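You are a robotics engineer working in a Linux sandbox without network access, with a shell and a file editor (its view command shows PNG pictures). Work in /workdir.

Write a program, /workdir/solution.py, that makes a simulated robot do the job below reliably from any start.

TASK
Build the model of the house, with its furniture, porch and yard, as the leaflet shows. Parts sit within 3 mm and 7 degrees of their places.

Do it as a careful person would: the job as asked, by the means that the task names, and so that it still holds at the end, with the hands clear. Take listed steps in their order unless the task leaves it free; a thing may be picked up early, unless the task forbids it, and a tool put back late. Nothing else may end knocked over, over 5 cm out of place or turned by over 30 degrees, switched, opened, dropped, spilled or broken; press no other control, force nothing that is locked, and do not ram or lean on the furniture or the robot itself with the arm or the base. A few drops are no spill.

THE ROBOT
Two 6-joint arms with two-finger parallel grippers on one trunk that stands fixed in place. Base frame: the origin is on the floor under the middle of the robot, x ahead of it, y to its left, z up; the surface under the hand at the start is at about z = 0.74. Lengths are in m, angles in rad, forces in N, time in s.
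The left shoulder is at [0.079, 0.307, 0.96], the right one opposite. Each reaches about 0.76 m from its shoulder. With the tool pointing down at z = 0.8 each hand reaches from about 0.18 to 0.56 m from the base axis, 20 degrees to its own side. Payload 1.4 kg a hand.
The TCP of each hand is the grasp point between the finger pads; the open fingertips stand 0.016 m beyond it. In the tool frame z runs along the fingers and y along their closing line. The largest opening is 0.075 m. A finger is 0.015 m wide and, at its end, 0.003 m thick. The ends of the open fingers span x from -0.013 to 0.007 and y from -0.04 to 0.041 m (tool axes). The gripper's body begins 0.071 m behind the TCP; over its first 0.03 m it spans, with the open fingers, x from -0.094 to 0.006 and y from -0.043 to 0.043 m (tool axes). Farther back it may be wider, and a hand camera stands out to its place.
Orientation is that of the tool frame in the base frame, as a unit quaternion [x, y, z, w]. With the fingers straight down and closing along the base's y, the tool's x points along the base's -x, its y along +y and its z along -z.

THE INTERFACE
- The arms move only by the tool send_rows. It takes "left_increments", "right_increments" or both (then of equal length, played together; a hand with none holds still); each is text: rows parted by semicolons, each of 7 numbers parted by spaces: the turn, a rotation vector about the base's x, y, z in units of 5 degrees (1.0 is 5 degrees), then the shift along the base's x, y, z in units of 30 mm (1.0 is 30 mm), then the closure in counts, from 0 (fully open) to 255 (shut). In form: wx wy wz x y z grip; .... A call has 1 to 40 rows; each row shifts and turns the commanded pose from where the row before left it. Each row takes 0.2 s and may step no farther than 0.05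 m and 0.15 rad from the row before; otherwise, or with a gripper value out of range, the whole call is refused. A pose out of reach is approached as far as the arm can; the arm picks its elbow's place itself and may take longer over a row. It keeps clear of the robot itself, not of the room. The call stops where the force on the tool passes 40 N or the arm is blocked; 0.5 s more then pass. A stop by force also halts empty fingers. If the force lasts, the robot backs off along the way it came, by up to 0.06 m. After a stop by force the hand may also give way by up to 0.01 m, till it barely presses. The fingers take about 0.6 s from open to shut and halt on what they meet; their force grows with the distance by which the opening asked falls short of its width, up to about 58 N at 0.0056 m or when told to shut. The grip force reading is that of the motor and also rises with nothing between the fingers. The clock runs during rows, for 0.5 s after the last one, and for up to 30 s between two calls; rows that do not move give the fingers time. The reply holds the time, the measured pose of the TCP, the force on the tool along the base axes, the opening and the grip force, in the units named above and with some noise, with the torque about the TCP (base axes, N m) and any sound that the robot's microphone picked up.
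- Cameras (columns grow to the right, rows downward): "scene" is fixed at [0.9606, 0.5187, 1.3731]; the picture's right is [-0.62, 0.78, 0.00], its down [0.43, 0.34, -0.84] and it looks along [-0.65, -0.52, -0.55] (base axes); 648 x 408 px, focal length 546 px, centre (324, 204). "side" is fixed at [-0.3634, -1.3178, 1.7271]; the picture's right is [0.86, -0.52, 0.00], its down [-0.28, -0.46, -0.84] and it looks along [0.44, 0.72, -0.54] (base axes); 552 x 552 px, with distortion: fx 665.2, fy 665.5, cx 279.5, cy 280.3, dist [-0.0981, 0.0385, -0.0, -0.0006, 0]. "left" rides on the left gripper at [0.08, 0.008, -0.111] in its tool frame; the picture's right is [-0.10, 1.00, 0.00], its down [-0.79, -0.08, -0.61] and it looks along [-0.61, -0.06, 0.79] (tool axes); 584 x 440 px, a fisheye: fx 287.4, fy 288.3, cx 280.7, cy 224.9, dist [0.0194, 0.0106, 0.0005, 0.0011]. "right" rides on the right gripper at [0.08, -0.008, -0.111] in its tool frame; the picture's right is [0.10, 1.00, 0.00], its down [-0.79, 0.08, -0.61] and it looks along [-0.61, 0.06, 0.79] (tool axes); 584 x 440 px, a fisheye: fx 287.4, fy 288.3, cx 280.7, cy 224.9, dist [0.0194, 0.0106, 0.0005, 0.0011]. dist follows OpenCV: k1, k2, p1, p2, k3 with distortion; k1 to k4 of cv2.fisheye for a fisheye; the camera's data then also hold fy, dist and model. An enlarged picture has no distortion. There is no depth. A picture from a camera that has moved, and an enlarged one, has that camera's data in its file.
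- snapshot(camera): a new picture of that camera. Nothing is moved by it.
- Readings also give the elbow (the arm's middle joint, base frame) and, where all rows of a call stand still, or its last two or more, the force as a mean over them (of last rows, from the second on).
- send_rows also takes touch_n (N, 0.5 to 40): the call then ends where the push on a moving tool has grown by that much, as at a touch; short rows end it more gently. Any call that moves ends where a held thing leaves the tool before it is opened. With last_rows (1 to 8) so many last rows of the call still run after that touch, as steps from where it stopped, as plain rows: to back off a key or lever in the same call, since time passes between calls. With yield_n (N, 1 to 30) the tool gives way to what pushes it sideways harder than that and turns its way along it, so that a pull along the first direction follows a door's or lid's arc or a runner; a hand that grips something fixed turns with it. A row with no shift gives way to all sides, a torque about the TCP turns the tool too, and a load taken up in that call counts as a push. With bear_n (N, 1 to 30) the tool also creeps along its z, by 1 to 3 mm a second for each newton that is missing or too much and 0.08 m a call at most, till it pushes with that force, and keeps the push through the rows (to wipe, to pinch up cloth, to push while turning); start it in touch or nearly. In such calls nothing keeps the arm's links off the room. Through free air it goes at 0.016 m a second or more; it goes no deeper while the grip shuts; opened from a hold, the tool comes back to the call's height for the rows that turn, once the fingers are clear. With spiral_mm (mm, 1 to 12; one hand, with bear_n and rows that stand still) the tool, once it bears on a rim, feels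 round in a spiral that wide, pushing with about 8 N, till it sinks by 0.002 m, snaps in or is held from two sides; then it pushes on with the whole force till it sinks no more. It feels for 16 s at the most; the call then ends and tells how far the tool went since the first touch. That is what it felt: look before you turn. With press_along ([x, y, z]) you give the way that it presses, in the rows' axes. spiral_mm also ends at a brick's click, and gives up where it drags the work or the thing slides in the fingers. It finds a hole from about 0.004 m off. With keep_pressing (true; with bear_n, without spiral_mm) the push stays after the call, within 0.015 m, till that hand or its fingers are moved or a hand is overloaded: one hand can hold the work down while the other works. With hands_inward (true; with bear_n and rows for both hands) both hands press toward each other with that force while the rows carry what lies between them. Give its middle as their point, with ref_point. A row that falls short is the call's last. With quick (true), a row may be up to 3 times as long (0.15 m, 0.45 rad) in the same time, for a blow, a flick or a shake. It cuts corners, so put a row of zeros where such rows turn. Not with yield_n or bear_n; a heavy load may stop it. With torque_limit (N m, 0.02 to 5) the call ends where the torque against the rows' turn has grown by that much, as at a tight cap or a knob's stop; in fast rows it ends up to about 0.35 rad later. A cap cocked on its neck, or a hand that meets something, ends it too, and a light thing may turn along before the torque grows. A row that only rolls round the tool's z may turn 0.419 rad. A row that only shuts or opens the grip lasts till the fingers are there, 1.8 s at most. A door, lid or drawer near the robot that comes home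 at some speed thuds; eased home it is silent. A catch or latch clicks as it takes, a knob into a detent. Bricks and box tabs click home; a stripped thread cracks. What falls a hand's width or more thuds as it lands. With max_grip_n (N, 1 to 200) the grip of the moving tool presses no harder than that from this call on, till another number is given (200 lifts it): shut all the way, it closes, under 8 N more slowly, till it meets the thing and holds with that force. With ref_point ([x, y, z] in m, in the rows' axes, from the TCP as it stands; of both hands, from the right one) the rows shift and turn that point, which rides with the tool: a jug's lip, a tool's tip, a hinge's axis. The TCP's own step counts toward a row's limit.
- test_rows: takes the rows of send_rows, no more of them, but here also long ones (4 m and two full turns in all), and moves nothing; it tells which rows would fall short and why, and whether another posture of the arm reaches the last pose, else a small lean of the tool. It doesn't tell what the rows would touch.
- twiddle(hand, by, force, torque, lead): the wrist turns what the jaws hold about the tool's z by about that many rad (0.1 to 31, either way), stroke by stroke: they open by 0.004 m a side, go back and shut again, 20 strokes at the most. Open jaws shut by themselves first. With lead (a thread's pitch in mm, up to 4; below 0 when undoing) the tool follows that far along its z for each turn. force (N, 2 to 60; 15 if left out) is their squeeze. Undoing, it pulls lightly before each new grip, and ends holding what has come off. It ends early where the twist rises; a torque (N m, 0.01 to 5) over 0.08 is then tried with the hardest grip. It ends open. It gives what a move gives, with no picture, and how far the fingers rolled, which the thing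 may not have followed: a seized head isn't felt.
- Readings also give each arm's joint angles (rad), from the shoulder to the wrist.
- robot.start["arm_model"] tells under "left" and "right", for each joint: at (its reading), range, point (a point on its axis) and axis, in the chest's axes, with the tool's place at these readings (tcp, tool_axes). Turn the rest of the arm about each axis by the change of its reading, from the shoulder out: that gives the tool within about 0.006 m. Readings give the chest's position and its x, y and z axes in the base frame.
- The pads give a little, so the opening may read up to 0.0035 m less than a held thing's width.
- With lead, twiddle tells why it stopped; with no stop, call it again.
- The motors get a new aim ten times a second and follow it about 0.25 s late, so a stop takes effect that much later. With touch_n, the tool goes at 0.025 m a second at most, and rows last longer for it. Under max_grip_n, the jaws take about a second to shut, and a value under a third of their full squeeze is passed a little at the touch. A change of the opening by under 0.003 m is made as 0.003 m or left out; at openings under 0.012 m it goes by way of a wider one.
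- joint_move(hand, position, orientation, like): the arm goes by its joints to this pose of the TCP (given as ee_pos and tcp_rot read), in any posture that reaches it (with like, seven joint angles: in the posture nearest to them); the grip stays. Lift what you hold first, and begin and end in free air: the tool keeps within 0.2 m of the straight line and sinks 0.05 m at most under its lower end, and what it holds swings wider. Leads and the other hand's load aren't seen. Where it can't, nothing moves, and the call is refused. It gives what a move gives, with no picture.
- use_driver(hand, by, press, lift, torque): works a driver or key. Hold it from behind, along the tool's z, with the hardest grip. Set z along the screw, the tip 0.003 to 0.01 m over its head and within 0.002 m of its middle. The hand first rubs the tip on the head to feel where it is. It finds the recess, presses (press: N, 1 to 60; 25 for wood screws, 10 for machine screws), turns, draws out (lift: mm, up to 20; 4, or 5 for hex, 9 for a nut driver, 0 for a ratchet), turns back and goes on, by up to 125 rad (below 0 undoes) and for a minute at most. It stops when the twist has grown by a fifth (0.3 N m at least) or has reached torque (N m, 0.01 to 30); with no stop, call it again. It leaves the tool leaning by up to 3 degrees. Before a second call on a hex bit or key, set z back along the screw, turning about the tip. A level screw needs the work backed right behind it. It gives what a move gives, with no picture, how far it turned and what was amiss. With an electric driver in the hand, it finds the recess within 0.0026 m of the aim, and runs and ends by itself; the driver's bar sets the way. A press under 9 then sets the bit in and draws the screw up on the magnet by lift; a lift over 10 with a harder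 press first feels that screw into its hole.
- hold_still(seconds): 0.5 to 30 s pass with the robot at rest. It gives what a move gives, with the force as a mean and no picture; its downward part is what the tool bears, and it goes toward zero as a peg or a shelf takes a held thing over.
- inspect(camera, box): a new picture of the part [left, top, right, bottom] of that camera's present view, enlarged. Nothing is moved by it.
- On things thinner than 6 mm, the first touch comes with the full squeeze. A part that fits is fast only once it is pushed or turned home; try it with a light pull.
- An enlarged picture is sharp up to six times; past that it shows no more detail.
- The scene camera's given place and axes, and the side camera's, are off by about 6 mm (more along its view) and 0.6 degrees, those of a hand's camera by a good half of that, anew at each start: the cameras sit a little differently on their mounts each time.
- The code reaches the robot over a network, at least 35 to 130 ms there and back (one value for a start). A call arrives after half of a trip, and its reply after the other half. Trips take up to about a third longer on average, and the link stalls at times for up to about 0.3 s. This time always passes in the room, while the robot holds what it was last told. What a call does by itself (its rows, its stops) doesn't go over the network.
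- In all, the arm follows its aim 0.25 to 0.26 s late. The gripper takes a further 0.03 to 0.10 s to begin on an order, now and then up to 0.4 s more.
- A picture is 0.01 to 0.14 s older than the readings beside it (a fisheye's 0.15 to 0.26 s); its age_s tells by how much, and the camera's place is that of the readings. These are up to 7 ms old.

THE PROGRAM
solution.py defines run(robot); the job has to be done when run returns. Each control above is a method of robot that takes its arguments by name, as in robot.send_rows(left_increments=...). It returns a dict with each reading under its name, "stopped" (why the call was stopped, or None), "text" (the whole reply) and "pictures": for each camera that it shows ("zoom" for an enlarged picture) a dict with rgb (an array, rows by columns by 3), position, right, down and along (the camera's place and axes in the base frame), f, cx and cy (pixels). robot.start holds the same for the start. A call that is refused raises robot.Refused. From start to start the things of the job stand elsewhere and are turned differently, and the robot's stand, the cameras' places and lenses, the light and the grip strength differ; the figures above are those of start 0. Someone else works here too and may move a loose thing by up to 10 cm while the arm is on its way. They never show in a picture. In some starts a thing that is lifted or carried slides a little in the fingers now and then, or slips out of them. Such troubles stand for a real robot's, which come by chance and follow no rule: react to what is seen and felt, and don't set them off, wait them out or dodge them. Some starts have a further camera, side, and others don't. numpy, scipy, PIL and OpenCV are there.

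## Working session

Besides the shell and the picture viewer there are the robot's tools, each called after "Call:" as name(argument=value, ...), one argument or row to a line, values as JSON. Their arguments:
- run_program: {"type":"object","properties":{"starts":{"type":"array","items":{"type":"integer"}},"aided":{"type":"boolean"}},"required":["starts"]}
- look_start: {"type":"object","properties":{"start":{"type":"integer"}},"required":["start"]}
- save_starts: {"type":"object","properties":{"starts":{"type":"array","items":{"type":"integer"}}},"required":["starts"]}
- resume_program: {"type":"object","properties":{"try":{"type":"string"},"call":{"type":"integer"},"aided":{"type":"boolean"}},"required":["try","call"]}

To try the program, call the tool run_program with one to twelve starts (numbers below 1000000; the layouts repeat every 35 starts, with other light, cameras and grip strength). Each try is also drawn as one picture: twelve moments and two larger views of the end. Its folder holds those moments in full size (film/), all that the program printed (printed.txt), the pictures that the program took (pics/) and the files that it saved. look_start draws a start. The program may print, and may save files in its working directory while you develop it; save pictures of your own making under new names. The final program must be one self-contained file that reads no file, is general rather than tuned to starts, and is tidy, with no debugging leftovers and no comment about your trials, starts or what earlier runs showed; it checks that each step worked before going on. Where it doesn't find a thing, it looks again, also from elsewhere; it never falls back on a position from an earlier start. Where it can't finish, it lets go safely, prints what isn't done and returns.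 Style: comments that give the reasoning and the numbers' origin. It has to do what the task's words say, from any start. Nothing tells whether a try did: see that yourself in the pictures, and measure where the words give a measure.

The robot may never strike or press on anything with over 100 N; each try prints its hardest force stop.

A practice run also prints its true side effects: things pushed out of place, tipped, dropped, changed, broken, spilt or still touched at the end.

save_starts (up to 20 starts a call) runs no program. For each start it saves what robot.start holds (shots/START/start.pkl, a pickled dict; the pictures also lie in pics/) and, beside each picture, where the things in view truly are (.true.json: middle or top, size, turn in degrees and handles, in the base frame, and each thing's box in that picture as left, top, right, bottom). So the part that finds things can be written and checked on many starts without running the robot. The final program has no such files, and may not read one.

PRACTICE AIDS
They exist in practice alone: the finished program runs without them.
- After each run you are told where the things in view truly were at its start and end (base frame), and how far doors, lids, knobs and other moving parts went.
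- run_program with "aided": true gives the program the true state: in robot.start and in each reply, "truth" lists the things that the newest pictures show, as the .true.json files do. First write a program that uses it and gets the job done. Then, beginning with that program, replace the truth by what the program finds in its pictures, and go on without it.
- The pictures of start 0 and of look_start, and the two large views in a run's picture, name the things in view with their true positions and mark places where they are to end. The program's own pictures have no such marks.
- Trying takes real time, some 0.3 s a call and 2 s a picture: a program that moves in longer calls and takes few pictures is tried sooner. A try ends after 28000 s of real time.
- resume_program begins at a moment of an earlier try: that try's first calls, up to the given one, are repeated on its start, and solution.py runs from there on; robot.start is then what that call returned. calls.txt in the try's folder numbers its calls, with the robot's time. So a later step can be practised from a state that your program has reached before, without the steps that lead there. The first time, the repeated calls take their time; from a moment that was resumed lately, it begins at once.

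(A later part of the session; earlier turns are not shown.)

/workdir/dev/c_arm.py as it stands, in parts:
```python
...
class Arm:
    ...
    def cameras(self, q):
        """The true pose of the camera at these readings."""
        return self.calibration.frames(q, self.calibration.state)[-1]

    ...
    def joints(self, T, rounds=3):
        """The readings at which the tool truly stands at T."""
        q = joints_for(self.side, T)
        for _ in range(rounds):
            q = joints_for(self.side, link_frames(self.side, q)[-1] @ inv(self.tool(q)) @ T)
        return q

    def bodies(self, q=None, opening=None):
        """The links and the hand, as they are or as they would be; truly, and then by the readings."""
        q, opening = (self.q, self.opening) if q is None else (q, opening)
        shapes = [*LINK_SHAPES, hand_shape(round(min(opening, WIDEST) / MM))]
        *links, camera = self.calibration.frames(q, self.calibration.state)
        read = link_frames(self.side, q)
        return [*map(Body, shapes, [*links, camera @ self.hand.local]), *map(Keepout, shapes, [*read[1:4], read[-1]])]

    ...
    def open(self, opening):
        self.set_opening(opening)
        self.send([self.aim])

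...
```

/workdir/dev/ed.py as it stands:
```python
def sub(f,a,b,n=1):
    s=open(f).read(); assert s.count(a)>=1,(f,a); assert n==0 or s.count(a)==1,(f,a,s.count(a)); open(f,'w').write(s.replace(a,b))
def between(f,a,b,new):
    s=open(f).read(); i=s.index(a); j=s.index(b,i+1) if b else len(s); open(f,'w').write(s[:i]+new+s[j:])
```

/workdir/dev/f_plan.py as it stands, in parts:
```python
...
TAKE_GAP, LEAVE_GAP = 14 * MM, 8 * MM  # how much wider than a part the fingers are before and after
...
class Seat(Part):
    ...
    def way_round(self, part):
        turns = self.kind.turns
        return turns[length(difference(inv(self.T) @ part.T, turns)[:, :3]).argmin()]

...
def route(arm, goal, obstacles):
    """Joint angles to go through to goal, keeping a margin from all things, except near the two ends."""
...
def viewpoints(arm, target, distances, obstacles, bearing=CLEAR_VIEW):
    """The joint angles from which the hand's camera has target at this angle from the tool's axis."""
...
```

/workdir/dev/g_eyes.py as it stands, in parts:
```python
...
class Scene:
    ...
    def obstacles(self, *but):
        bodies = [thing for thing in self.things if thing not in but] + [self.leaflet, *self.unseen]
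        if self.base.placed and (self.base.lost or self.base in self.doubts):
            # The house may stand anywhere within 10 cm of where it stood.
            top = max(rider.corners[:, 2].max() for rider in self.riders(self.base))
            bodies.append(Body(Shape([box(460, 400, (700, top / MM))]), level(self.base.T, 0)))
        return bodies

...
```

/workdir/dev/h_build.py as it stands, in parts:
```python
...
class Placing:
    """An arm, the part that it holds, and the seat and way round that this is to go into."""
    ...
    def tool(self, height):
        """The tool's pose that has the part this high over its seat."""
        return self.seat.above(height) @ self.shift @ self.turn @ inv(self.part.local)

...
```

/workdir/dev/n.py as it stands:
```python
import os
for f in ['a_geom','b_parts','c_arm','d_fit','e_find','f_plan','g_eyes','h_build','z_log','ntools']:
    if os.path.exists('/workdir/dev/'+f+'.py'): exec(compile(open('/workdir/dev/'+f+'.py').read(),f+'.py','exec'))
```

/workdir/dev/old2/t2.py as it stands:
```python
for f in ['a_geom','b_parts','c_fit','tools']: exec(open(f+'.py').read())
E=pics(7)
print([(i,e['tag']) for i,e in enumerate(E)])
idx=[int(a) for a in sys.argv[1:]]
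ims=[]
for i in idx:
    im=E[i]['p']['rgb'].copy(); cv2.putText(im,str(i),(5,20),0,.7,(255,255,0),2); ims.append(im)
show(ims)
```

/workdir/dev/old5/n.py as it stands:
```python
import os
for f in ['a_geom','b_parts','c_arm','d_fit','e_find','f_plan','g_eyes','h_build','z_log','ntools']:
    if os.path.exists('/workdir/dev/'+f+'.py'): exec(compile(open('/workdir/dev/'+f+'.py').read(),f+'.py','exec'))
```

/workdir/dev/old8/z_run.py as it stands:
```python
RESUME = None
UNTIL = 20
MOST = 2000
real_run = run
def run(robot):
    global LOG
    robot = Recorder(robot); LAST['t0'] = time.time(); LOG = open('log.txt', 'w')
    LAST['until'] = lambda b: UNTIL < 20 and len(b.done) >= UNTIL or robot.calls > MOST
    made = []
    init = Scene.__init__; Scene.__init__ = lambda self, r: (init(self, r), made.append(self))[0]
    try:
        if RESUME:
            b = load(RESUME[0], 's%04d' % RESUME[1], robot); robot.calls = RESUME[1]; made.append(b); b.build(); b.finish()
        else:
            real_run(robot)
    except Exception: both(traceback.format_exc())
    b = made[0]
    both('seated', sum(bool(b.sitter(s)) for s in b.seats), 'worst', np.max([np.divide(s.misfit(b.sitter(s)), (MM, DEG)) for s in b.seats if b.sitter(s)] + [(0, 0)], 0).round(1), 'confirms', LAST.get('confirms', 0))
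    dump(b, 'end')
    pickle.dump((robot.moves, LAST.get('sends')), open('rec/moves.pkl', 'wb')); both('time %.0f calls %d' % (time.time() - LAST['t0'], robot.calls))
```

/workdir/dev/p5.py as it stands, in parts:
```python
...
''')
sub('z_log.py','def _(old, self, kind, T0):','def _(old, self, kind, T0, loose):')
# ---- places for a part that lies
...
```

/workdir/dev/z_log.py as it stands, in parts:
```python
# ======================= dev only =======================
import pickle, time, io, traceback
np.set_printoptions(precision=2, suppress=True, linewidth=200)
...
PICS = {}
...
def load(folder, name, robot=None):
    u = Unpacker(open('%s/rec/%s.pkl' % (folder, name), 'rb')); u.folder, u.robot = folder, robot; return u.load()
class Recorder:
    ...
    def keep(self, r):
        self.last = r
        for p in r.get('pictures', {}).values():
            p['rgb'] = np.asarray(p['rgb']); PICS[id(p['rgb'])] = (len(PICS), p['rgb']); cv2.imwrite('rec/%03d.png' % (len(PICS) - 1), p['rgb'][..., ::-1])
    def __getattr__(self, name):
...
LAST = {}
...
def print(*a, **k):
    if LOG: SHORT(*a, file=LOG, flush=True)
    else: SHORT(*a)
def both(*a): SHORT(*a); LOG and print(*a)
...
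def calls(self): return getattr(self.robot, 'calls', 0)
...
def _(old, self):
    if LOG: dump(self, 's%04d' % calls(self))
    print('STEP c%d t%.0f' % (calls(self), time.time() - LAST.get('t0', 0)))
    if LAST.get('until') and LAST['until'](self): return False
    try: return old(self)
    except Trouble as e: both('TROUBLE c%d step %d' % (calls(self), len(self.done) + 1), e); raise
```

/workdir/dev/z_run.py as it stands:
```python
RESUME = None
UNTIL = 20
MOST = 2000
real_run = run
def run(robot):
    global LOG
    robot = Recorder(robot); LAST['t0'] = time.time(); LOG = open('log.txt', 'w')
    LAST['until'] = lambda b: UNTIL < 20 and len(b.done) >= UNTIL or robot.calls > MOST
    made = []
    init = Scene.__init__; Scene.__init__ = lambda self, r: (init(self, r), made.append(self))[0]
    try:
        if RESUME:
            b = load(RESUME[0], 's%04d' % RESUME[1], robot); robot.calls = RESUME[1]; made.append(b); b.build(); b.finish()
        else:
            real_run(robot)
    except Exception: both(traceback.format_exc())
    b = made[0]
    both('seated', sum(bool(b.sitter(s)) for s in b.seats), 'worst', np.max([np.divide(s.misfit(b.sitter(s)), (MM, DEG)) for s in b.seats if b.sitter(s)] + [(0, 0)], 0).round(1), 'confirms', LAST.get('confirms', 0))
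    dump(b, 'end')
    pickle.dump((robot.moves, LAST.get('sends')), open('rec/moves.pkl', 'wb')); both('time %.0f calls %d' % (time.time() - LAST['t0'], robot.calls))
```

```bash
cd /workdir/dev; python3 - <<'E'
from ed import *
sub('z_log.py',"PICS[id(p['rgb'])] = (len(PICS), p['rgb']); cv2.imwrite('rec/%03d.png' % (len(PICS) - 1), p['rgb'][..., ::-1])","n = LAST['pics'] = LAST.get('pics', -1) + 1; PICS[id(p['rgb'])] = (n,); weakref.finalize(p['rgb'], PICS.pop, id(p['rgb']), None); cv2.imwrite('rec/%03d.png' % n, p['rgb'][..., ::-1])")
sub('z_log.py','import pickle, time, io, traceback','import pickle, time, io, traceback, weakref, resource\ndef peak(): return resource.getrusage(resource.RUSAGE_SELF).ru_maxrss // 1024')
sub('z_log.py',"print('STEP c%d t%.0f' % (calls(self), time.time() - LAST.get('t0', 0)))","print('STEP c%d t%.0f mem %d' % (calls(self), time.time() - LAST.get('t0', 0), peak()))")
sub('z_run.py',"both('time %.0f calls %d' % (time.time() - LAST['t0'], robot.calls))","both('time %.0f calls %d mem %d' % (time.time() - LAST['t0'], robot.calls, peak()))")
E
grep -n "PICS" z_log.py | cut -c1-160; rm -rf /workdir/runs/00[3-9]_*/rec /workdir/runs/01[0-9]_*/rec /workdir/runs/0[01]?_*/pics; ./lg 026_start33 255 510 | grep -v "travel" | cut -c1-170 | head -120
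```

```text
17:        if isinstance(o, np.ndarray) and o.ndim == 3 and o.size > 100000: return ('pic', PICS[id(o)][0]) if id(o) in PICS else ('drop', 0)
36:PICS = {}
48:            p['rgb'] = np.asarray(p['rgb']); n = LAST['pics'] = LAST.get('pics', -1) + 1; PICS[id(p['rgb'])] = (n,); weakref.finalize(p['rgb'], PICS.pop, id(
77:    n = [PICS.get(id(v.rgb), (-1,))[0] for v in views]; t = time.time(); before = set(self.doubtful)
  m63 c255 p[92] ok 0.4s lawn_base 0.72/294 short_bri 0.69/93 | cam[0.1 0 -0.1 -0.7 0 0.3] short_bri[-0.2 0.2 0 -0.3 0.6 -0.1]
     rel [0.4 0.1 0.1 -0.2 0.5 82.4]
   way_in [-0.2 0 0 ]
   glide c256 16 [-0.1 0 -0.1 -0.6 -0.2 -0.5] lead [-4 14 -17 5 -6 -3] F [2 -3 1]
  m64 c257 p[93] ok 0.9s lawn_base 0.73/265 short_bri 0.69/93 | cam[0.1 0 -0.1 -0.4 -0.1 -0.2] short_bri[-0.2 0 0 0 0.6 0 ]
     rel [-0.1 -0.1 -0.1 0.3 -1.2 65.2]
   fix c258 1 [0 0.1 -0.2 -0.9 0.1 -0.6] lead [-3 15 -27 16 1 -1] F [0 -1 0]
   fix c259 1 [0.1 0.1 0.2 -0.7 0 0.4] lead [-3 13 -22 11 1 -2] F [1 -3 0]
   glide c260 10 [-0.5 -0.2 0 0.3 -2 5.9] lead [-7 18 0 -10 1 -10] F [1 -2 4]
   glide c261 4 [-0.1 0 -0.2 -0.7 -0.3 -1.5] lead [-4 15 -31 19 3 -6] F [1 -1 0]
  m65 c262 p[94] ok 0.6s lawn_base 0.72/265 short_bri 0.70/91 | cam[0 0 0 -0.3 -0.2 -0.2] short_bri[0 -0.1 0.1 -0.2 0.5 0.1]
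     rel [-0.2 -0.3 -0.4 0.8 -1.3 64.3]
   fix c263 2 [0 0.3 -0.1 -1.3 0 0 ] lead [-5 18 -28 14 6 -1] F [-1 1 -1]
   fix c264 1 [-0.3 0 0 0.2 -1.6 0.7] lead [-6 15 -21 6 6 -2] F [-1 -1 0]
   fix c265 2 [0 -0.3 0.1 0.9 -0.8 0.4] lead [-7 6 -13 7 2 -7] F [0 -1 0]
   fix c266 1 [0.3 0 -0.2 -0.2 0.9 -1.9] lead [-6 5 -20 10 -5 -4] F [0 -1 -1]
   fix c267 2 [0.1 -0.1 0.1 0.2 0.2 1 ] lead [-7 4 -19 10 -7 0] F [0 2 -2]
   glide c268 11 [-1.5 0.2 -0.1 0 -5.4 4.6] lead [-5 22 -5 9 8 -5] F [1 -2 4]
   glide c269 7 [-0.1 0.2 -0.3 -0.1 -0.6 -1.1] lead [-5 12 -21 14 4 -2] F [-1 2 0]
  m66 c270 p[95] ok 0.4s lawn_base 0.73/269 short_bri 0.71/102 | cam[0 0.1 0.1 0 0.1 -0.2] short_bri[0 -0.2 0.1 -0.2 0.4 0 ]
     rel [-0.2 -0.4 -0.2 0.7 -0.2 64.7]
   fix c271 1 [0.2 0.3 0.2 0 0.9 -1.9] lead [-2 12 -20 11 5 1] F [0 2 -1]
   fix c272 2 [0.1 -0.1 0.2 0.6 1.4 -2.1] lead [-2 6 -34 18 2 -4] F [1 -2 1]
   fix c273 3 [0.2 0 0 -0.3 1.6 -1.4] lead [-2 20 -42 24 -4 -3] F [0 1 -2]
   fix c274 2 [-0.2 -0.2 0 -0.4 -1 2.3] lead [-5 21 -34 20 -5 -2] F [-1 2 -1]
   fix c275 3 [-0.2 -0.1 0 0.1 -1.3 1.3] lead [-5 19 -23 10 -5 -5] F [0 -3 1]
   glide c276 11 [-0.6 -0.2 -0.1 0.4 -2.5 5.5] lead [-5 24 -8 2 -2 -5] F [-1 0 4]
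   glide c277 5 [0.4 0.1 0 -0.5 0.7 -2 ] lead [-6 13 -28 16 0 -5] F [-1 1 0]
  m67 c278 p[96] ok 0.7s lawn_base 0.72/257 short_bri 0.71/101 | cam[0 0 -0.1 -0.2 -0.3 -0.2] short_bri[0 -0.1 0.1 -0.1 0.4 0 ]
     rel [-0.2 0.3 -0.1 -0.6 -1.2 63.8]
   fix c279 2 [0.1 0.1 -0.1 -0.1 -0.2 -0.1] lead [-6 5 -23 9 0 -3] F [0 1 0]
   glide c280 9 [-0.6 -0.3 0 0.2 -0.7 4.9] lead [-6 24 -17 4 1 2] F [-1 0 3]
   glide c281 5 [0.1 0 0 -0.4 1 -1 ] lead [-6 18 -33 19 0 0] F [-4 8 -1]
  m68 c282 p[97] ok 0.4s lawn_base 0.72/262 short_bri 0.71/102 | cam[-0.1 0.1 0 -0.4 -0.1 0 ] short_bri[0 -0.1 0.1 0 0.5 0 ]
     rel [0 -0.1 0 -0.6 -1.2 65.2]
   fix c283 1 [-0.1 0.1 0.1 0.3 -1.1 -0.4] lead [-6 16 -24 17 1 -4] F [1 1 0]
   fix c284 1 [0.1 0.2 0.1 -0.3 0.1 0 ] lead [-5 3 -14 11 2 -5] F [1 -2 -1]
   glide c285 10 [-0.2 -0.2 0.1 0.6 -0.1 0 ] lead [-5 10 -19 8 1 -6] F [1 -1 0]
  m69 c286 p[98] ok 0.5s lawn_base 0.72/255 short_bri 0.70/89 | cam[0 0 0.1 0.3 0.3 0.3] short_bri[0 1.3 0.2 3.1 0.7 -2.8]
     rel [0.3 1.2 0 -4.2 1.5 59 ]
   glide c287 4 [0.4 -0.2 0.1 0.6 1.1 -1.5] lead [-5 4 -20 8 -11 0] F [-3 6 -2]
  m70 c288 p[99] ok 0.4s lawn_base 0.73/253 short_bri 0.72/97 | cam[0 0 0 -0.2 -0.1 0.3] short_bri[0 0.3 0.3 0.9 0.7 -0.8]
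     rel [0 0.7 0 -2.5 0.1 55.9]
   way_in [-0.2 0 0 ]
   glide c289 14 [0 0 0 0.6 -1.4 2.3] lead [-6 9 -3 -6 -11 -1] F [0 0 1]
   fix c290 3 [-0.1 0.3 0 -0.5 -0.9 -1 ] lead [-5 -5 -3 -3 -6 -2] F [1 -1 -1]
   glide c291 14 [0 -0.1 0.1 -0.2 1.4 -0.8] lead [-5 13 -18 7 -1 -2] F [-1 1 1]
   glide c292 14 [0.5 0.2 0.1 -0.3 1.9 1.1] lead [-4 12 -12 -8 -10 -6] F [0 0 1]
   fix c293 2 [0.4 0.1 -0.1 -0.2 1.8 -0.3] lead [-4 8 -14 -11 -11 -5] F [1 0 1]
  m71 c294 p[100] ok 1.0s lawn_base 0.73/311 short_bri 0.68/66 | cam[0.2 0 0.1 0.3 0.9 0.2] short_bri[0.4 0.1 0.1 0.3 0.3 -0.5]
     rel [-0.7 0.6 0.1 -4.1 -1 11.6]
   fix c295 3 [0.7 0.3 0.1 0.7 3.5 -0.2] lead [-2 2 -13 -20 -5 3] F [0 1 0]
   fix c296 3 [0.6 0.3 0.2 0.5 3.3 -0.2] lead [1 2 -15 -27 -6 3] F [1 0 0]
   fix c297 3 [0.6 -0.1 0.1 0.4 3.1 -0.1] lead [2 4 -20 -31 -12 3] F [1 1 2]
   PRESSING c299
   fix c299 3 [0.7 0 0.4 -0.1 3.7 -0.4] lead [0 10 -18 -1 -8 -1] F [0 2 -1]
   glide c300 10 [0.4 -0.1 0.1 -0.1 3.3 8.5] lead [2 32 -12 -39 -20 -6] F [0 2 4]
   glide c301 3 [0.4 -0.2 0.1 0 3 -0.1] lead [4 20 -33 -4 -21 -5] F [1 1 -1]
  m72 c302 p[101] ok 0.6s lawn_base 0.73/309 short_bri 0.69/69 | cam[0.1 0 0 0 0.3 0.2] short_bri[0.6 0.4 0.3 1.1 0.2 -1.1]
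     rel [-0.1 0.9 0 -5.1 -0.8 12.4]
   fix c303 4 [1 -0.1 0 0.3 3.6 0.8] lead [4 26 -28 -28 -27 1] F [0 4 1]
   PRESSING c305
   fix c305 4 [0.9 -0.3 0.2 -0.1 4.4 0.7] lead [-2 13 -22 8 -11 -1] F [2 -1 1]
  m73 c306 p[102] ok 1.9s lawn_base 0.74/297 short_bri 0.64/74 | cam[0 0 0 0.1 0.1 0.1] short_bri[1.3 0.2 0.1 0.5 -0.5 -0.6]
     rel [-0.7 1.2 0.2 -5.8 -1.9 12.8]
   fix c307 5 [1.1 0.3 0.2 0 4.4 0.9] lead [3 11 -16 -20 -20 0] F [0 2 1]
   fix c308 4 [0.9 0.1 0.1 -0.3 4.3 1 ] lead [4 13 -16 -33 -25 0] F [0 1 1]
   PRESSING c310
   fix c310 4 [0.7 0 0.1 -0.6 5.1 0.7] lead [0 14 -23 9 -9 3] F [0 0 1]
  m74 c311 p[103] ok 0.6s lawn_base 0.74/291 short_bri 0.69/72 | cam[0 0 0 0.2 0.2 0.3] short_bri[0 -0.4 0.4 -0.9 0.8 0.8]
     rel [1.1 0.3 0.2 -4.9 -0.3 12 ]
   fix c312 5 [0.6 -0.5 0.1 0.3 2.7 1.2] lead [1 23 -23 -5 -24 -3] F [2 -3 1]
   fix c313 3 [0.5 -0.4 0.1 -0.1 2.6 0.6] lead [-1 27 -28 -16 -31 -4] F [1 0 3]
   fix c314 3 [0.6 0.1 -0.1 0.1 2.1 0.5] lead [1 23 -20 -30 -32 -1] F [-2 4 2]
   fix c315 2 [0.3 0 0.1 -0.1 2.4 -0.3] lead [3 18 -23 -28 -34 5] F [-2 5 2]
   PRESSING c317
   fix c317 2 [0.5 -0.1 0.3 0.1 2.8 0.3] lead [-2 12 -15 -3 -11 1] F [0 0 1]
  m75 c318 p[104] ok 0.7s lawn_base 0.73/319 short_bri 0.68/66 | cam[0.1 0 0.1 0.5 0.9 0.4] short_bri[0.5 -0.3 0.2 -0.6 0.3 0.3]
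     rel [-0.6 0.2 0.5 -4.1 -0.7 11.9]
   fix c319 4 [0.5 0.2 0.4 1.3 3.2 0.6] lead [3 21 -18 -23 -13 -3] F [0 3 3]
   fix c320 3 [0.5 0 0.3 1 3.2 0.1] lead [5 23 -16 -27 -18 -3] F [1 0 3]
   fix c321 3 [0.5 0.1 0.3 0.9 2.8 0.2] lead [8 24 -22 -33 -24 -3] F [0 4 2]
   PRESSING c323
   fix c323 3 [0.5 0 0.1 0.7 3.6 0.1] lead [-1 16 -24 4 -9 -3] F [1 0 2]
   glide c324 10 [0.5 -0.1 0.2 0.7 3 9.2] lead [5 40 -10 -40 -20 4] F [0 3 6]
   glide c325 3 [0.6 0 0.2 1.1 2.4 0.8] lead [5 24 -22 -20 -21 3] F [1 1 4]
  m76 c326 p[105] ok 0.4s lawn_base 0.73/319 short_bri 0.69/65 | cam[0.1 0.1 0 -0.4 0.3 0 ] short_bri[0.6 -0.1 0.2 -0.1 0.2 -0.1]
     rel [-0.4 0.7 0.2 -3.7 -0.6 12.3]
   fix c327 3 [0.6 0.2 0.3 0.2 3 0.4] lead [7 23 -15 -36 -23 2] F [0 1 4]
   fix c328 3 [0.5 0.1 0.2 0.2 2.9 0 ] lead [9 25 -17 -41 -25 -3] F [1 2 4]
   PRESSING c330
   fix c330 3 [0.5 -0.5 0 -0.3 3.4 0.6] lead [0 12 -26 6 -9 -3] F [1 -1 1]
   glide c331 11 [0.5 -0.3 -0.1 -0.4 2.8 9.6] lead [-1 40 -18 -34 -24 0] F [-1 4 5]
   glide c332 3 [0.5 -0.3 0.3 -0.3 2.3 2.4] lead [-1 29 -33 -14 -24 -2] F [0 3 2]
  m77 c333 p[106] ok 0.7s lawn_base 0.73/315 short_bri 0.69/70 | cam[0.1 0 0.1 0.1 0.4 0.5] short_bri[0.3 0.3 0.2 0.2 0.4 0.6]
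     rel [0.4 0.9 0.4 -3.5 -0.2 13.7]
   fix c334 3 [0.9 -0.3 0 -0.2 2.1 -0.1] lead [-1 32 -23 -34 -31 -8] F [0 2 5]
   PRESSING c336
   fix c336 2 [0.6 -0.2 -0.1 -0.4 3.7 0.2] lead [-4 10 -24 7 -9 -2] F [1 -1 1]
   glide c337 10 [0.3 0.1 0.1 0.3 3.2 8.6] lead [0 36 -16 -33 -16 4] F [0 2 5]
   glide c338 3 [0.6 0.3 0.1 0.2 2.3 0.2] lead [2 17 -23 -15 -15 4] F [-1 4 0]
  m78 c339 p[107] ok 0.8s lawn_base 0.73/308 short_bri 0.68/67 | cam[0.1 0 0.2 0.3 0.8 0 ] short_bri[0.4 -0.9 0.1 -1.1 0.3 -0.4]
     rel [-0.6 -0.3 0.3 -3.1 -0.5 12.2]
   fix c340 3 [0.1 0.6 0.6 1 2.7 0.8] lead [6 26 -22 -28 -4 0] F [0 1 3]
   fix c341 3 [0.5 0 0.2 1.4 1.9 0.9] lead [6 23 -13 -43 -11 -5] F [0 2 4]
   fix c342 2 [0.3 -0.1 0.2 0.6 1.7 0.3] lead [7 15 -10 -45 -22 -7] F [-1 6 3]
   PRESSING c344
   fix c344 2 [0.3 -0.4 0 0.7 2.4 0.7] lead [-1 9 -18 2 -10 -3] F [0 1 2]
   glide c345 11 [0.3 -0.3 0 0.4 2.3 9.3] lead [1 37 -9 -35 -23 4] F [-1 4 5]
   glide c346 2 [0.4 -0.2 0 0.3 1.9 1 ] lead [1 22 -24 -5 -22 2] F [0 3 1]
   glide c347 65 [-0.3 0.4 -0.2 -1.4 -3.2 -8.9] lead [-3 9 -41 24 -13 -4] F [-3 6 -1]
TROUBLE c347 step 5 the short brick wall did not go in
STEP c347 t752
 PUT c347 left short_bri seat (295.5 -77.4 771.1 yaw -104.3 lean 0.0) lean 11
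  m79 c349 p[108] ok 0.9s lawn_base 0.74/318 short_bri 0.67/46 | cam[0 0 0 -0.3 -0.4 0.2] short_bri[0 -1.8 0 -2.7 0.6 0.2]
     rel [0.1 -1.7 0 4.4 -0.8 80.2]
   fix c350 3 [-1.1 0.4 0 -1.9 -1.4 3 ] lead [-2 24 -38 21 6 -3] F [-1 2 0]
   way_in [-0.2 0 0 ]
   glide c351 17 [-0.2 -0.2 0 0.1 -1.1 0.1] lead [-4 25 -33 16 3 -4] F [0 0 0]
  m80 c352 p[109] ok 0.4s lawn_base 0.74/322 short_bri 0.67/53 | cam[0 0.1 -0.1 -0.5 -0.2 0 ] short_bri[-0.1 1.1 0 -0.2 0.5 4.1]
```

```bash
cd /workdir/dev; export OMP_NUM_THREADS=1; ./lg 026_start33 100 255 'PUT|result|rel|TROU|confirm|  m[0-9]' | cut -c1-190 | tail -32; cat t2.py; S=.6 python3 t2.py 026_start33 61 62 63 69 71
```

```text
     rel [0.2 0 0.1 0.1 0.3 0 ]
  m50 c181 p[69, 70] ok 0.9s lawn_base 0.77/860 table 0.75/359 | cam[0 0 0 0 -0.1 -0.1] cam[0.1 -0.1 -0.1 0.2 0.1 -0.7] table[0.6 -0.9 -0.3 0 -0.1 -0.4]
     rel [0.6 -0.9 -0.2 0.1 0.2 -0.4]
  result [0.6 -0.9 -0.2 0.1 0.2 -0.4] misfit 0.4 1.1
  m51 c183 p[71] ok 0.4s lawn_base 0.70/78 doorway_w 0.67/66 | cam[0.1 0.2 -0.1 -0.3 0 0.5] doorway_w[-0.2 0.3 -0.2 0.4 0.3 0.5]
 PUT c188 left doorway_w seat (378.8 -44.3 771.1 yaw 165.6 lean 0.0) lean 10
  m52 c194 p[72, 73] ok 1.9s lawn_base 0.75/1166 doorway_w 0.77/730 | cam[0.1 0 -0.1 0.4 -0.5 -0.2] cam[0 0.1 0 -0.6 0.7 -0.4] doorway_w[-0.1 0.3 0.1 -0.4 0.3 0.1]
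     rel [-0.5 -0.8 -0.3 2.2 -1.2 35.1]
  m53 c198 p[74, 75] ok 0.9s lawn_base 0.74/1095 doorway_w 0.76/730 | cam[0 0 -0.1 -0.2 -0.4 0.1] cam[0 0 0 0 0.3 -0.2] doorway_w[-0.2 0 0.1 0.1 0.4 0.1]
     rel [-0.2 -0.1 -0.3 -0.1 0.4 12.9]
  m54 c207 p[76, 77] ok 2.2s lawn_base 0.76/996 doorway_w 0.78/525 | cam[0.1 0.1 0 -0.1 -0.1 -0.3] cam[0 0 0 0 0.3 -0.2] doorway_w[-0.1 -0.2 0.1 -0.1 0.2 0.1]
     rel [-0.1 0 -0.2 0 0 0 ]
  m55 c211 p[78, 79] ok 1.7s lawn_base 0.76/1027 doorway_w 0.74/593 | cam[0.1 0 0.1 0.5 0 -0.6] cam[0 0 0 0 0.2 0 ] doorway_w[-0.4 0 0.1 0 -0.5 0 ]
     rel [-0.4 0 -0.1 0 -0.5 0 ]
  result [-0.4 0 -0.1 0 -0.5 0 ] misfit 0.3 0.4
  m56 c214 p[80] ok 0.4s lawn_base 0.66/65 long_bric 0.60/66 | cam[0 0.1 -0.1 -0.2 -0.4 -0.1] long_bric[0.1 -0.2 0 0.7 1.3 0.6]
 PUT c218 left long_bric seat (353.0 -144.9 771.2 yaw -14.2 lean 0.0) lean 20
  m57 c226 p[81, 82] ok 2.6s lawn_base 0.73/572 long_bric 0.74/441 | cam[0 0 -0.1 -0.3 -0.1 0.2] cam[0 0.1 0.1 0.2 0.5 0.1] long_bric[0 0 0.3 -1.7 0.1 1.2]
     rel [0.3 -0.4 -0.4 2.9 -0.7 37.9]
  m58 c230 p[83, 84] ok 0.9s lawn_base 0.71/447 long_bric 0.77/784 | cam[0 0 -0.1 -0.4 -0.2 -1.1] cam[0 0 0 0.5 0.2 -0.1] long_bric[0 0.1 0.2 0.2 0 -0.2]
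     rel [0 0.1 0.4 -0.8 0 10.8]
  m59 c234 p[85, 86] ok 0.9s lawn_base 0.72/491 long_bric 0.76/788 | cam[-0.1 0 -0.1 0.2 -0.2 0.1] cam[0 0 0 0.1 0 0 ] long_bric[-0.1 0.1 0.2 0.1 0.2 0 ]
     rel [0 0 -0.2 0.6 -1.2 13.1]
  m60 c241 p[87, 88] ok 1.0s lawn_base 0.71/429 long_bric 0.77/607 | cam[0 0 0 0.1 -0.2 0.3] cam[0 0 0 0.1 0.2 0.1] long_bric[0 0.1 0.2 0.1 0.1 -0.2]
     rel [-0.3 -0.1 -0.1 -0.1 0 0.3]
  m61 c245 p[89, 90] ok 1.8s lawn_base 0.73/469 long_bric 0.78/658 | cam[0.1 0.1 0.1 0.1 -0.2 -0.7] cam[0 0 0 -0.2 0.2 0 ] long_bric[0.1 0 0.2 0.1 0 0.3]
     rel [-0.1 0 0.1 -0.2 0 0.3]
  result [-0.1 0 0.1 -0.2 0 0.3] misfit 0.4 0.1
  m62 c248 p[91] ok 0.5s lawn_base 0.52/82 short_bri 0.63/55 | cam[0 0.1 0.2 0 0.3 0.1] short_bri[-0.3 -0.1 0 -0.9 -0.4 0.7]
 PUT c252 left short_bri seat (295.5 -76.9 771.2 yaw -104.4 lean 0.0) lean 10
  m63 c255 p[92] ok 0.4s lawn_base 0.72/294 short_bri 0.69/93 | cam[0.1 0 -0.1 -0.7 0 0.3] short_bri[-0.2 0.2 0 -0.3 0.6 -0.1]
     rel [0.4 0.1 0.1 -0.2 0.5 82.4]
exec(open('n.py').read())
# draw the views of some measurements with the things as then believed
F=glob.glob('/workdir/runs/%s*'%sys.argv[1])[0]; ims=[]; sc_=float(os.environ.get('S',.7))
for n in sys.argv[2:]:
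    sc,a=load(F,'m%03d'%int(n))
    if os.environ.get('FIT'): sc.measure(*a)
    for v in a[0]: ims.append(label(draw(v,[] if os.environ.get('RAW') else sc.things[1:],sc.things,scale=sc_,sp=7),n))
show(ims,int(os.environ.get('C',3)))
```

View /workdir/v/a.png

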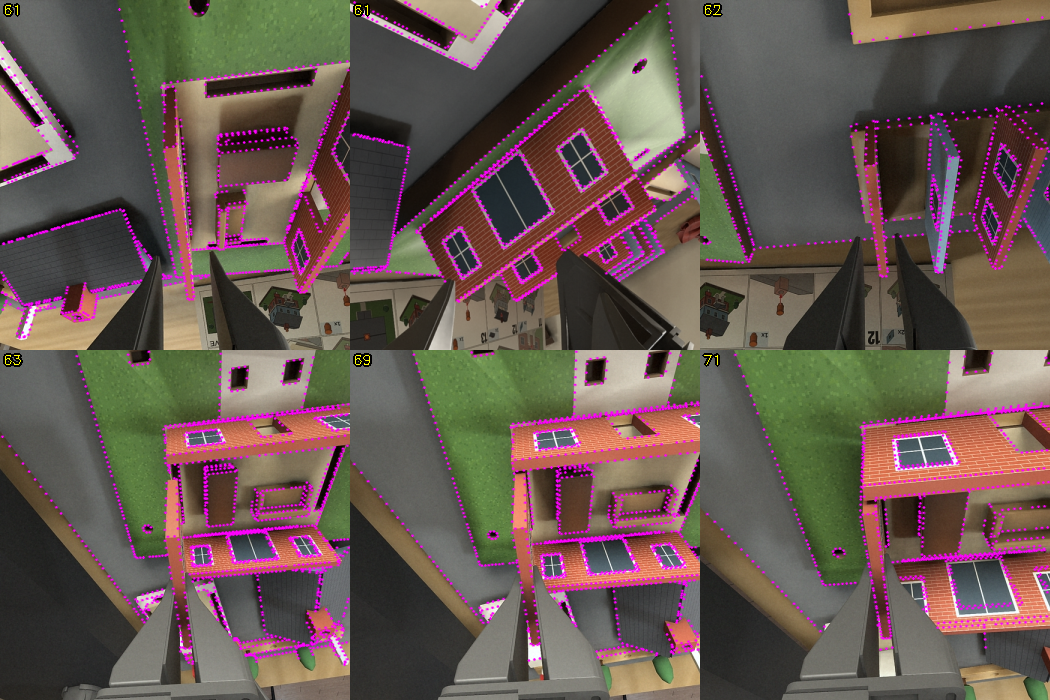

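```bash
cd /workdir/dev; export OMP_NUM_THREADS=1; cat > b5.py <<'E'
import re,glob,sys
for f in sorted(glob.glob('/workdir/runs/%s*/log.txt'%sys.argv[1])):
    put=None; n=0
    for l in open(f):
        if l.startswith(' PUT'): put=l; n+=1
        m=re.match(r'\s+m(\d+) c(\d+) p\[(.*?)\]',l)
        if m and put:
            if ',' not in m.group(3): print(f.split('/')[3],put.strip())
            put=None
E
python3 b5.py 02[56]; cat c_arm.py | sed -n 1,135p
```

```text
025_start2 PUT c149 left table SPOT (370.4 -93.3 778.4 yaw -90.2 lean 0.0) lean 49
025_start2 PUT c582 right tree seat (257.0 91.4 771.7 yaw 88.8 lean 0.3) lean 0
026_start33 PUT c252 left short_bri seat (295.5 -76.9 771.2 yaw -104.4 lean 0.0) lean 10
026_start33 PUT c347 left short_bri seat (295.5 -77.4 771.1 yaw -104.3 lean 0.0) lean 11
026_start33 PUT c413 left short_bri seat (295.6 -77.1 771.0 yaw -104.2 lean 0.1) lean 10


# ----------------------------------------------------------------------------------------------
# The arms. Link lengths are those of robot.start["arm_model"]; the locked third joint is left out.
# ----------------------------------------------------------------------------------------------

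SIDES = {'left': 1, 'right': -1}
DOWN = np.diag([-1.0, 1.0, -1.0])       # the tool pointing straight down
WRIST = np.array([-0.044, 0, -0.1663])  # where the last two axes meet, in the tool's frame
# The joints' ranges less 0.08 rad, since the controller cuts rows short 0.04 rad before the ends.
# The elbow also keeps 0.3 rad from straight (0.24), where the arm gets weak and unsteady.
LOWEST = np.array([-1.4, -1.45, 0.55, -1.45, 0.3, -1.98])
HIGHEST = np.array([1.9, 1.98, 2.85, 1.45, 2.84, 1.98])
LEVERS = np.array([0.45, 0.45, 0.35, 0.25, 0.2, 0.12])  # about how far the hand's parts go per radian
WIDEST = 0.075
PARKED = np.array([-0.6, -0.05, 1.85, 1.3, np.pi / 2, 0])  # an idle arm waits high up, out to its own side

# A finger's sections, measured with the other hand's camera: height above the TCP, front and back
# along the tool's x, and the outer face's distance from half the opening.
FINGER = np.array(((-15.2, 6.4, -4, 3), (-4, 7, -15, 5), (7, 7, -25, 6.8), (16, 7, -33, 9.3), (25, 7, -41, 13.3),
                   (42, 7, -57, 20.4), (52, 7, -86.3, 24.5), (60, 7, -92, 24.5)))


def finger_ring(h, opening=0, count=2):
    """Points round a finger at height h. Its inner face leans by 3 degrees, so it pinches with its end."""
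    front, back, outer = (np.interp(h, FINGER[:, 0], column) for column in FINGER.T[1:])
    return np.array([(x, opening / 2 + y, -h) for x in np.linspace(front, back, count) for y in (0.049 * (h + 16), outer)])


def finger_solids(opening, sections=len(FINGER)):
    return [Solid(np.vstack([finger_ring(h, opening) for h in pair]) * (1, side, 1))
            for side in (-1, 1) for pair in itertools.pairwise(FINGER[:sections, 0])]


RAIL = Shape([box((-100, 7), 124, (-92, -56))])


@functools.cache
def hand_shape(opening):
    """Fingers (opening in mm), rail, wrist, and the camera on its stalk."""
    return Shape(finger_solids(opening) + RAIL.solids + [lathe(((58, -92), (66, -220)), None, (-44, 0), 8),
                                                         box((-15, 80), 24, (-131, -117)), box((68, 94), 40, (-125, -99))])


def hand_balls():
    """The hand as balls (x, y, z, radius, side of the finger), with more margin away from the tips."""
    balls = [(x, y * side, z, 1 + 0.04 * (h + 15), side) for side in (-1, 1)
             for h, count in ((-15.2, 3), (-10, 4), (-4, 5), (2, 5), (9, 5), (17, 5), (27, 5), (39, 6), (52, 7))
             for x, y, z in finger_ring(h, 0, count)]
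    balls += [(x, y, -77, 20, 0) for x in (-86, -60, -34, -8) for y in (-50, -25, 0, 25, 50)]
    balls += [(-44, 0, z, 38, 0) for z in (-110, -140, -170, -200)]
    balls += [(x, 0, -123, 15, 0) for x in (5, 25, 45, 62)] + [(80, 0, -111, 25, 0)]
    balls = np.array(balls)
    return balls[:, :3] * MM, balls[:, 3] * MM, balls[:, 4:] * Y / 2


HAND_POINTS, HAND_RADII, HAND_SLIDES = hand_balls()


def hand_points(opening):
    return HAND_POINTS + HAND_SLIDES * np.asarray(opening)[..., None, None]


# The upper arm, forearm and wrist link in their joints' frames, as shapes and as rows of balls.
LINK_SHAPES = [Shape([box(*spans)]) for spans in ((70, 80, (-40, 300)), ((-40, 285), 76, (-35, 95)), (80, 80, (-110, 35)))]
LINK_POINTS = [np.linspace(a, b, n) * MM for a, b, n in (((0, 0, 130), (0, 0, 264), 3), ((30, 0, 55), (245, 0, 55), 5),
                                                         ((0, 0, -20), (0, 0, -74), 2))]
LINK_RADIUS = 0.055
# The robot's own platform, shoulders and mast.
TRUNK = [Body(Shape([solid]), np.eye(4)) for solid in (
    box((-200, 156), 960, (700, 855)), *(lathe(((122, 850), (122, 1010)), None, (60, y), 12) for y in (-300, 300)),
    lathe(((90, 850), (90, 1600)), None, (-35, 0), 8))]


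class Keepout(Body):
    """A part of the robot where its controller believes it to be, which can be centimetres off the truth."""
    MARGIN = 9 * MM  # what the controller keeps clear, as test_rows tells


def link_frames(side, q, stretch=np.zeros(3)):
    """The frames of the six joints and of the tool."""
    q, s = np.moveaxis(q, -1, 0), np.moveaxis(stretch, -1, 0)[..., None]
    steps = ((2, -side * q[0], (0.06, 0.3 * side, 0.96)),
             (1, q[1], 0.02 * X + s[0] * Y),
             (1, q[2] - np.pi / 2, (0.264 + s[1]) * Z),
             (1, q[3] - np.pi / 2, (0.245 + s[2]) * X + 0.06 * Z),
             (0, side * (q[4] - np.pi / 2), -0.074 * Z),
             (2, side * q[5], (0, 0, 0)))
    frames = list(itertools.accumulate((pose(about(axis, radians), shift) for axis, radians, shift in steps), np.matmul))
    return frames + [frames[-1] @ pose(DOWN, -DOWN @ WRIST)]


def joints_for(side, T):
    """Joint angles for a tool pose. Out of reach, the elbow's angle comes out below its range."""
    x, y, z = np.moveaxis(apply(T, WRIST) - (0.06, 0.3 * side, 0.96), -1, 0)
    azimuth = np.arctan2(y, x)
    M = about(2, -azimuth) @ T[..., :3, :3] @ DOWN
    pitch, roll = np.arctan2(M[..., 0, 2], M[..., 2, 2]), np.arctan2(M[..., 1, 0], M[..., 1, 1])
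    swing = -np.arcsin(np.clip(M[..., 1, 2], -1, 1))
    r, z = np.hypot(x, y) - 0.02 + 0.074 * np.sin(pitch), z + 0.074 * np.cos(pitch)
    upper, fore = 0.264, np.hypot(0.245, 0.06)
    bend = np.arccos(np.clip((r * r + z * z - upper ** 2 - fore ** 2) / (2 * upper * fore), -1, 1))
    shoulder = np.arctan2(r, z) - np.arctan2(fore * np.sin(bend), upper + fore * np.cos(bend))
    elbow = bend + np.arctan2(0.06, 0.245)
    return np.stack([-side * azimuth, shoulder, elbow, pitch + np.pi - shoulder - elbow,
                     side * swing + np.pi / 2, side * roll], -1)


def slack(q):
    """How far (rad) the nearest joint is from the end of its range; negative beyond it."""
    return np.minimum(q - LOWEST, HIGHEST - q).min(-1)


def read_tool(reply, name):
    return pose(Rotation.from_quat(reply[name + '_tcp_rot']).as_matrix(), reply[name + '_ee_pos'])


def read_joints(reply, name):
    """The joint angles come rounded to 1 mrad; the TCP's place, good to 0.1 mm, sharpens them."""
    q = np.delete(reply[name + '_joint angles'], 2)
    tools = link_frames(SIDES[name], q + np.vstack([np.zeros(6), 1e-5 * np.eye(6)]))[-1]
    weights = 1 / six(0.035, 0.06)
    J = difference(tools[1:], tools[0]).T / 1e-5 * weights[:, None]
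    return q + np.linalg.solve(J.T @ J + np.eye(6) / 0.3e-3 ** 2, J.T @ (difference(read_tool(reply, name), tools[0]) * weights))


# What a hand's camera mostly looks at, in its own frame.
FIELD = Shape([box(160, 160, (180, 300))])


def camera_pose(picture):
    u, _, v = np.linalg.svd(np.c_[picture['right'], picture['down'], picture['along']])
    return pose(u @ v, picture['position'])
```

```bash
cd /workdir/dev; export OMP_NUM_THREADS=1; sed -n 135,330p c_arm.py | grep -v '^\s*$'
```

```text
class Calibration:
    """Where a hand's camera truly is for given joint readings: a Kalman filter fed by the pictures.
    The unknowns: the stand of the arm, the joints' zeros, their sag under the arm's weight, their
    play, three link lengths, the camera's mount, and a drift that is forgotten as the joints move.
    """
    STAND, ZERO, SAG, PLAY, LINKS, MOUNT, DRIFT = (slice(a, b) for a, b in itertools.pairwise((0, 6, 12, 18, 24, 27, 33, 39)))
    WANDER = 0.08 * DEG
    NOISE = spread(0.03, 0.12)
    def __init__(self, side, mount, q):
        self.side, self.mount, self.q = side, mount, q
        self.state, self.play = np.zeros(39), np.zeros(6)
        self.covariance = np.diag(np.r_[
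            six((1.2, 1.2, 2), (25, 25, 8)), np.full(6, 2.0) * DEG, np.r_[0, 0.1, 0.15, 0.8, 0.8, 0] * DEG,
            np.full(6, 0.08) * DEG, np.full(3, 1.5) * MM, six(0.5, 3.5), np.full(6, self.WANDER)] ** 2)
    def follow(self, q):
        """Take note of a new reading."""
        step = q - self.q
        self.play = np.clip(self.play + step / (0.12 * DEG), -1, 1)
        keep = np.ones(39)
        keep[self.DRIFT] = np.exp(-np.abs(step) / 0.05 - length(step) / 0.5 - 0.02)
        self.state *= keep
        self.covariance = self.covariance * np.outer(keep, keep) + np.diag((1 - keep ** 2) * self.WANDER ** 2)
        self.q = q
    def weights(self, q):
        """The torque (N m) of the links' weight at each joint, with guessed masses: only its course matters."""
        frames = link_frames(self.side, q)
        masses = ((1.0, (0, 0, 0.13)), (1.0, (0.12, 0, 0.05)), (0.45, (0, 0, -0.05)), (0.4, (0, 0, -0.02)), (0.7, (0, 0, -0.08)))
        loads = [(mass, apply(frame, centre)) for (mass, centre), frame in zip(masses, frames[1:6])]
        torques = np.zeros(q.shape)
        for j in range(1, 5):
            axis = frames[j][..., :3, 1] if j < 4 else frames[j][..., :3, 0] * self.side
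            arm = sum(mass * (centre - frames[j][..., :3, 3]) for mass, centre in loads[j - 1:])
            torques[..., j] = 9.81 * (arm[..., 0] * axis[..., 1] - arm[..., 1] * axis[..., 0])
        return torques
    def frames(self, q, s):
        """The true frames of the links and, last, of the camera, were the unknowns s."""
        true = q + s[..., self.ZERO] + s[..., self.SAG] * self.weights(q) + s[..., self.PLAY] * self.play + s[..., self.DRIFT]
        shoulder = at(60, 300 * self.side, 960)
        stand = nudged(shoulder, s[..., self.STAND]) @ inv(shoulder)
        frames = link_frames(self.side, true, s[..., self.LINKS])
        return [stand @ frame for frame in (*frames[1:4], frames[-1] @ (self.mount @ nudged(np.eye(4), s[..., self.MOUNT])))]
    def predict(self):
        """The camera's pose now, its covariance, and its derivatives by the unknowns."""
        poses = self.frames(self.q, self.state + np.vstack([np.zeros(39), 1e-5 * np.eye(39)]))[-1]
        J = difference(poses[1:], poses[0]).T / 1e-5
        return poses[0], J @ self.covariance @ J.T + self.NOISE, J
    def learn(self, seen, covariance):
        """Take over the pose and covariance that a fit made of the prediction."""
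        T, expected, J = self.predict()
        gain = self.covariance @ J.T @ np.linalg.inv(expected)
        self.state += gain @ difference(seen, T)
        self.covariance -= gain @ (expected - covariance) @ gain.T
        self.covariance = (self.covariance + self.covariance.T) / 2
class Arm:
    """One arm: where it truly is, what it holds, and how it is moved."""
    # About how far (rad) each joint stays behind its command by friction, seen in slow sweeps.
    DEAD_BAND = np.array([1.5, 5.5, 3, 4.5, 3.5, 3]) * 1e-3
    EMPTY = 1.5 * MM  # the thinnest part has 5 mm, and the pads give by 3.5 mm at most
    STRAIN = 15 * MM  # in free air, friction changes the tool's lag by up to 13 mm; more means that it presses
    def __init__(self, robot, name):
        self.robot, self.name, self.side = robot, name, SIDES[name]
        self.q = self.aim = read_joints(robot.start, name)
        self.grip, self.load, self.other, self.trend = 0, None, None, np.zeros(6)
        self.hand = Body(None, None)
        self.free_lag = self.lag  # as it was after the last way through free air
        self.trail = [self.q]  # the corners of its last ways
        self.wary = 0  # a further margin, after the controller has cut a move short
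        self.forget()
        self.take_reading(robot.start)
    def forget(self):
        """Back to what the robot says of itself."""
        mount = inv(read_tool(self.robot.start, self.name)) @ camera_pose(self.robot.start['pictures'][self.name])
        self.calibration, self.hand.local = Calibration(self.side, mount, self.q), inv(mount)
        self.update()
    def take_reading(self, reply):
        self.q, self.opening = read_joints(reply, self.name), reply[self.name + '_opening']
        self.calibration.follow(self.q)
        self.hand.shape = hand_shape(round(self.opening / MM))
        self.update()
    def update(self):
        """A new body for the camera, so that older pictures keep the pose they were taken from."""
        *links, camera = self.calibration.frames(self.q, self.calibration.state)
        self.hand.parent = self.camera = Body(FIELD, camera)
        self.links = [Body(shape, T) for shape, T in zip(LINK_SHAPES, links)]
    @property
    def parked(self):
        return np.allclose(self.q, PARKED, atol=0.06)
    @property
    def lag(self):
        """How far the joints are behind their command, less friction's share: by weight, or by what is in the way."""
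        return self.aim - self.q - self.DEAD_BAND * self.trend
    @property
    def cargo(self):
        """Points all over what it holds, in the tool's frame."""
        return apply(self.load.local, self.load.shape.skin(8 * MM)) if self.load else None
    def cameras(self, q):
        """The true pose of the camera at these readings."""
        return self.calibration.frames(q, self.calibration.state)[-1]
    def tool(self, q):
        return self.cameras(q) @ self.hand.local
    def joints(self, T, rounds=3):
        """The readings at which the tool truly stands at T."""
        q = joints_for(self.side, T)
        for _ in range(rounds):
            q = joints_for(self.side, link_frames(self.side, q)[-1] @ inv(self.tool(q)) @ T)
        return q
    def bodies(self, q=None, opening=None):
        """The links and the hand, as they are or as they would be; truly, and then by the readings."""
        q, opening = (self.q, self.opening) if q is None else (q, opening)
        shapes = [*LINK_SHAPES, hand_shape(round(min(opening, WIDEST) / MM))]
        *links, camera = self.calibration.frames(q, self.calibration.state)
        read = link_frames(self.side, q)
        return [*map(Body, shapes, [*links, camera @ self.hand.local]), *map(Keepout, shapes, [*read[1:4], read[-1]])]
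    def clearances(self, q, opening, obstacles, load=None):
        """How far the arm and a load (points in the tool's frame) stay from the obstacles, and from what the controller guards."""
        *links, camera = self.calibration.frames(q, self.calibration.state)
        tool, read, hand = camera @ self.hand.local, link_frames(self.side, q), hand_points(opening)
        guarded = [body for body in obstacles if isinstance(body, Keepout)]
        real = [body for body in obstacles if not isinstance(body, Keepout)]
        def balls(frames):
            return np.concatenate([apply(T, points) for T, points in zip(frames, LINK_POINTS)], 1)
        truly = [(apply(tool, hand), HAND_RADII, real + TRUNK), (balls(links), LINK_RADIUS, real)]
        truly += [] if load is None else [(apply(tool, load), 0, real + TRUNK)]
        believed = [(apply(read[-1], hand), HAND_RADII + Keepout.MARGIN, guarded + TRUNK),
                    (balls(read[1:4]), LINK_RADIUS + Keepout.MARGIN, guarded + TRUNK[-1:])]
        return np.stack([np.min([gaps(*check, 0.04).min(1) for check in checks], 0) for checks in (truly, believed)], -1) - (0, self.wary)
    def clearance(self, *arguments):
        return self.clearances(*arguments).min(1)
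    def send(self, aims, rest=1, **options):
        """Lead the command through these joint angles, a row each, and then rest some rows."""
        tools = link_frames(self.side, np.vstack([self.aim, *aims] + [aims[-1]] * rest))[-1]
        rows = [' '.join(f'{v:.5f}' for v in step) + f' {self.grip}' for step in difference(tools[1:], tools[:-1]) / six(5, 30)]
        for step in np.diff([self.aim, *aims], axis=0):
            self.trend = np.clip(self.trend + step / self.DEAD_BAND, -1, 1)
        self.aim = aims[-1]
        for start in range(0, len(rows), 40):
            try:
                reply = self.robot.send_rows(**{self.name + '_increments': ';'.join(rows[start:start + 40])}, **options)
                self.take_reading(reply)
                self.other.take_reading(reply)
                reason = reply['stopped'] or 'out of reach' in reply['text'] and 'a pose was out of reach'
                self.wary = min(self.wary + 6 * MM * ('would meet' in reply['text']), 18 * MM)
            except self.robot.Refused as refusal:
                reason = refusal
            if reason or self.load and self.opening < self.EMPTY:
                # After a stop, or a row that fell short, the command is back where the arm is.
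                self.aim, self.trend = self.q, np.zeros(6)
                raise Stopped(self, reason or 'its fingers are empty')
    def follow(self, path, speed=0.04, lag=None):
        """Go along a line of joint readings, at speed metres a row, setting off and arriving gently.
        The command leads by the present lag, or by the one given, and by friction's share. That
        flips where a joint turns back by more than the 2 mrad that it scatters anyway.
        """
        steps = np.diff([self.q, *path], axis=0)
        headings = list(itertools.accumulate(steps / 1e-3, lambda heading, step: np.clip(heading + step, -1, 1), initial=self.trend))
        path = np.vstack([self.aim, path + (self.lag if lag is None else lag) + self.DEAD_BAND * headings[1:]])
        legs = np.diff(path, axis=0)
        # A row may turn the tool by 0.15 rad at most. Very short rows get lost, so a short move is one row.
        rows = np.r_[0, np.cumsum(np.maximum(np.abs(legs) @ LEVERS / speed, np.abs(legs).sum(1) / 0.14) + 1e-9)]
        count = int(np.ceil(rows[-1])) + 2 * (rows[-1] > 1)
        pace = np.minimum(1, np.minimum(np.arange(1, count + 1), np.arange(count, 0, -1)) / 2)
        marks = np.cumsum(pace) / pace.sum() * rows[-1]
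        self.send(np.array([np.interp(marks, rows, column) for column in path.T]).T)
    def glide(self, goal, share=1.0, lag=None):
        """Take the tool to goal, or this share of the way, in a straight line. Says whether it went freely."""
        start = self.hand.T
        self.follow(self.joints(nudged(start, np.linspace(0, share, 9)[1:, None] * difference(goal, start))), 0.016, lag)
```

```bash
cd /workdir/dev; export OMP_NUM_THREADS=1; cat > b6.py <<'E'
exec(open('n.py').read())
sc,a=load('/workdir/runs/026_start33','m063'); left,right=sc.arms; part=left.load; seat=sc.seats[4]
pl=Placing(left,seat,seat.way_round(part))
swept=[b for h in (.08,.078,0) for b in left.bodies(left.joints(pl.tool(h)),left.opening+LEAVE_GAP)]
obs=sc.obstacles()+swept+left.bodies()
print(right.q,right.parked,left.q)
for d in (.24,.3,.37,.45):
    q=viewpoints(right,seat.middle,(d,),obs); q0=viewpoints(right,seat.middle,(d,),sc.obstacles()); print(d,len(q),len(q0))
    for x in q[:4]:
        try: r=len(route(right,x,sc.obstacles()+left.bodies()))
        except NoWay: r='noway'
        print('  ',right.cameras(x)[:3,3],r)
E
python3 b6.py
```

```text
[-0.413  0.075  2.255  0.981  0.704 -1.049] False [ 1.089  0.686  1.134  1.086  1.424 -0.752]
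0.24 0 14
0.3 0 98
0.37 0 32
0.45 0 0
```

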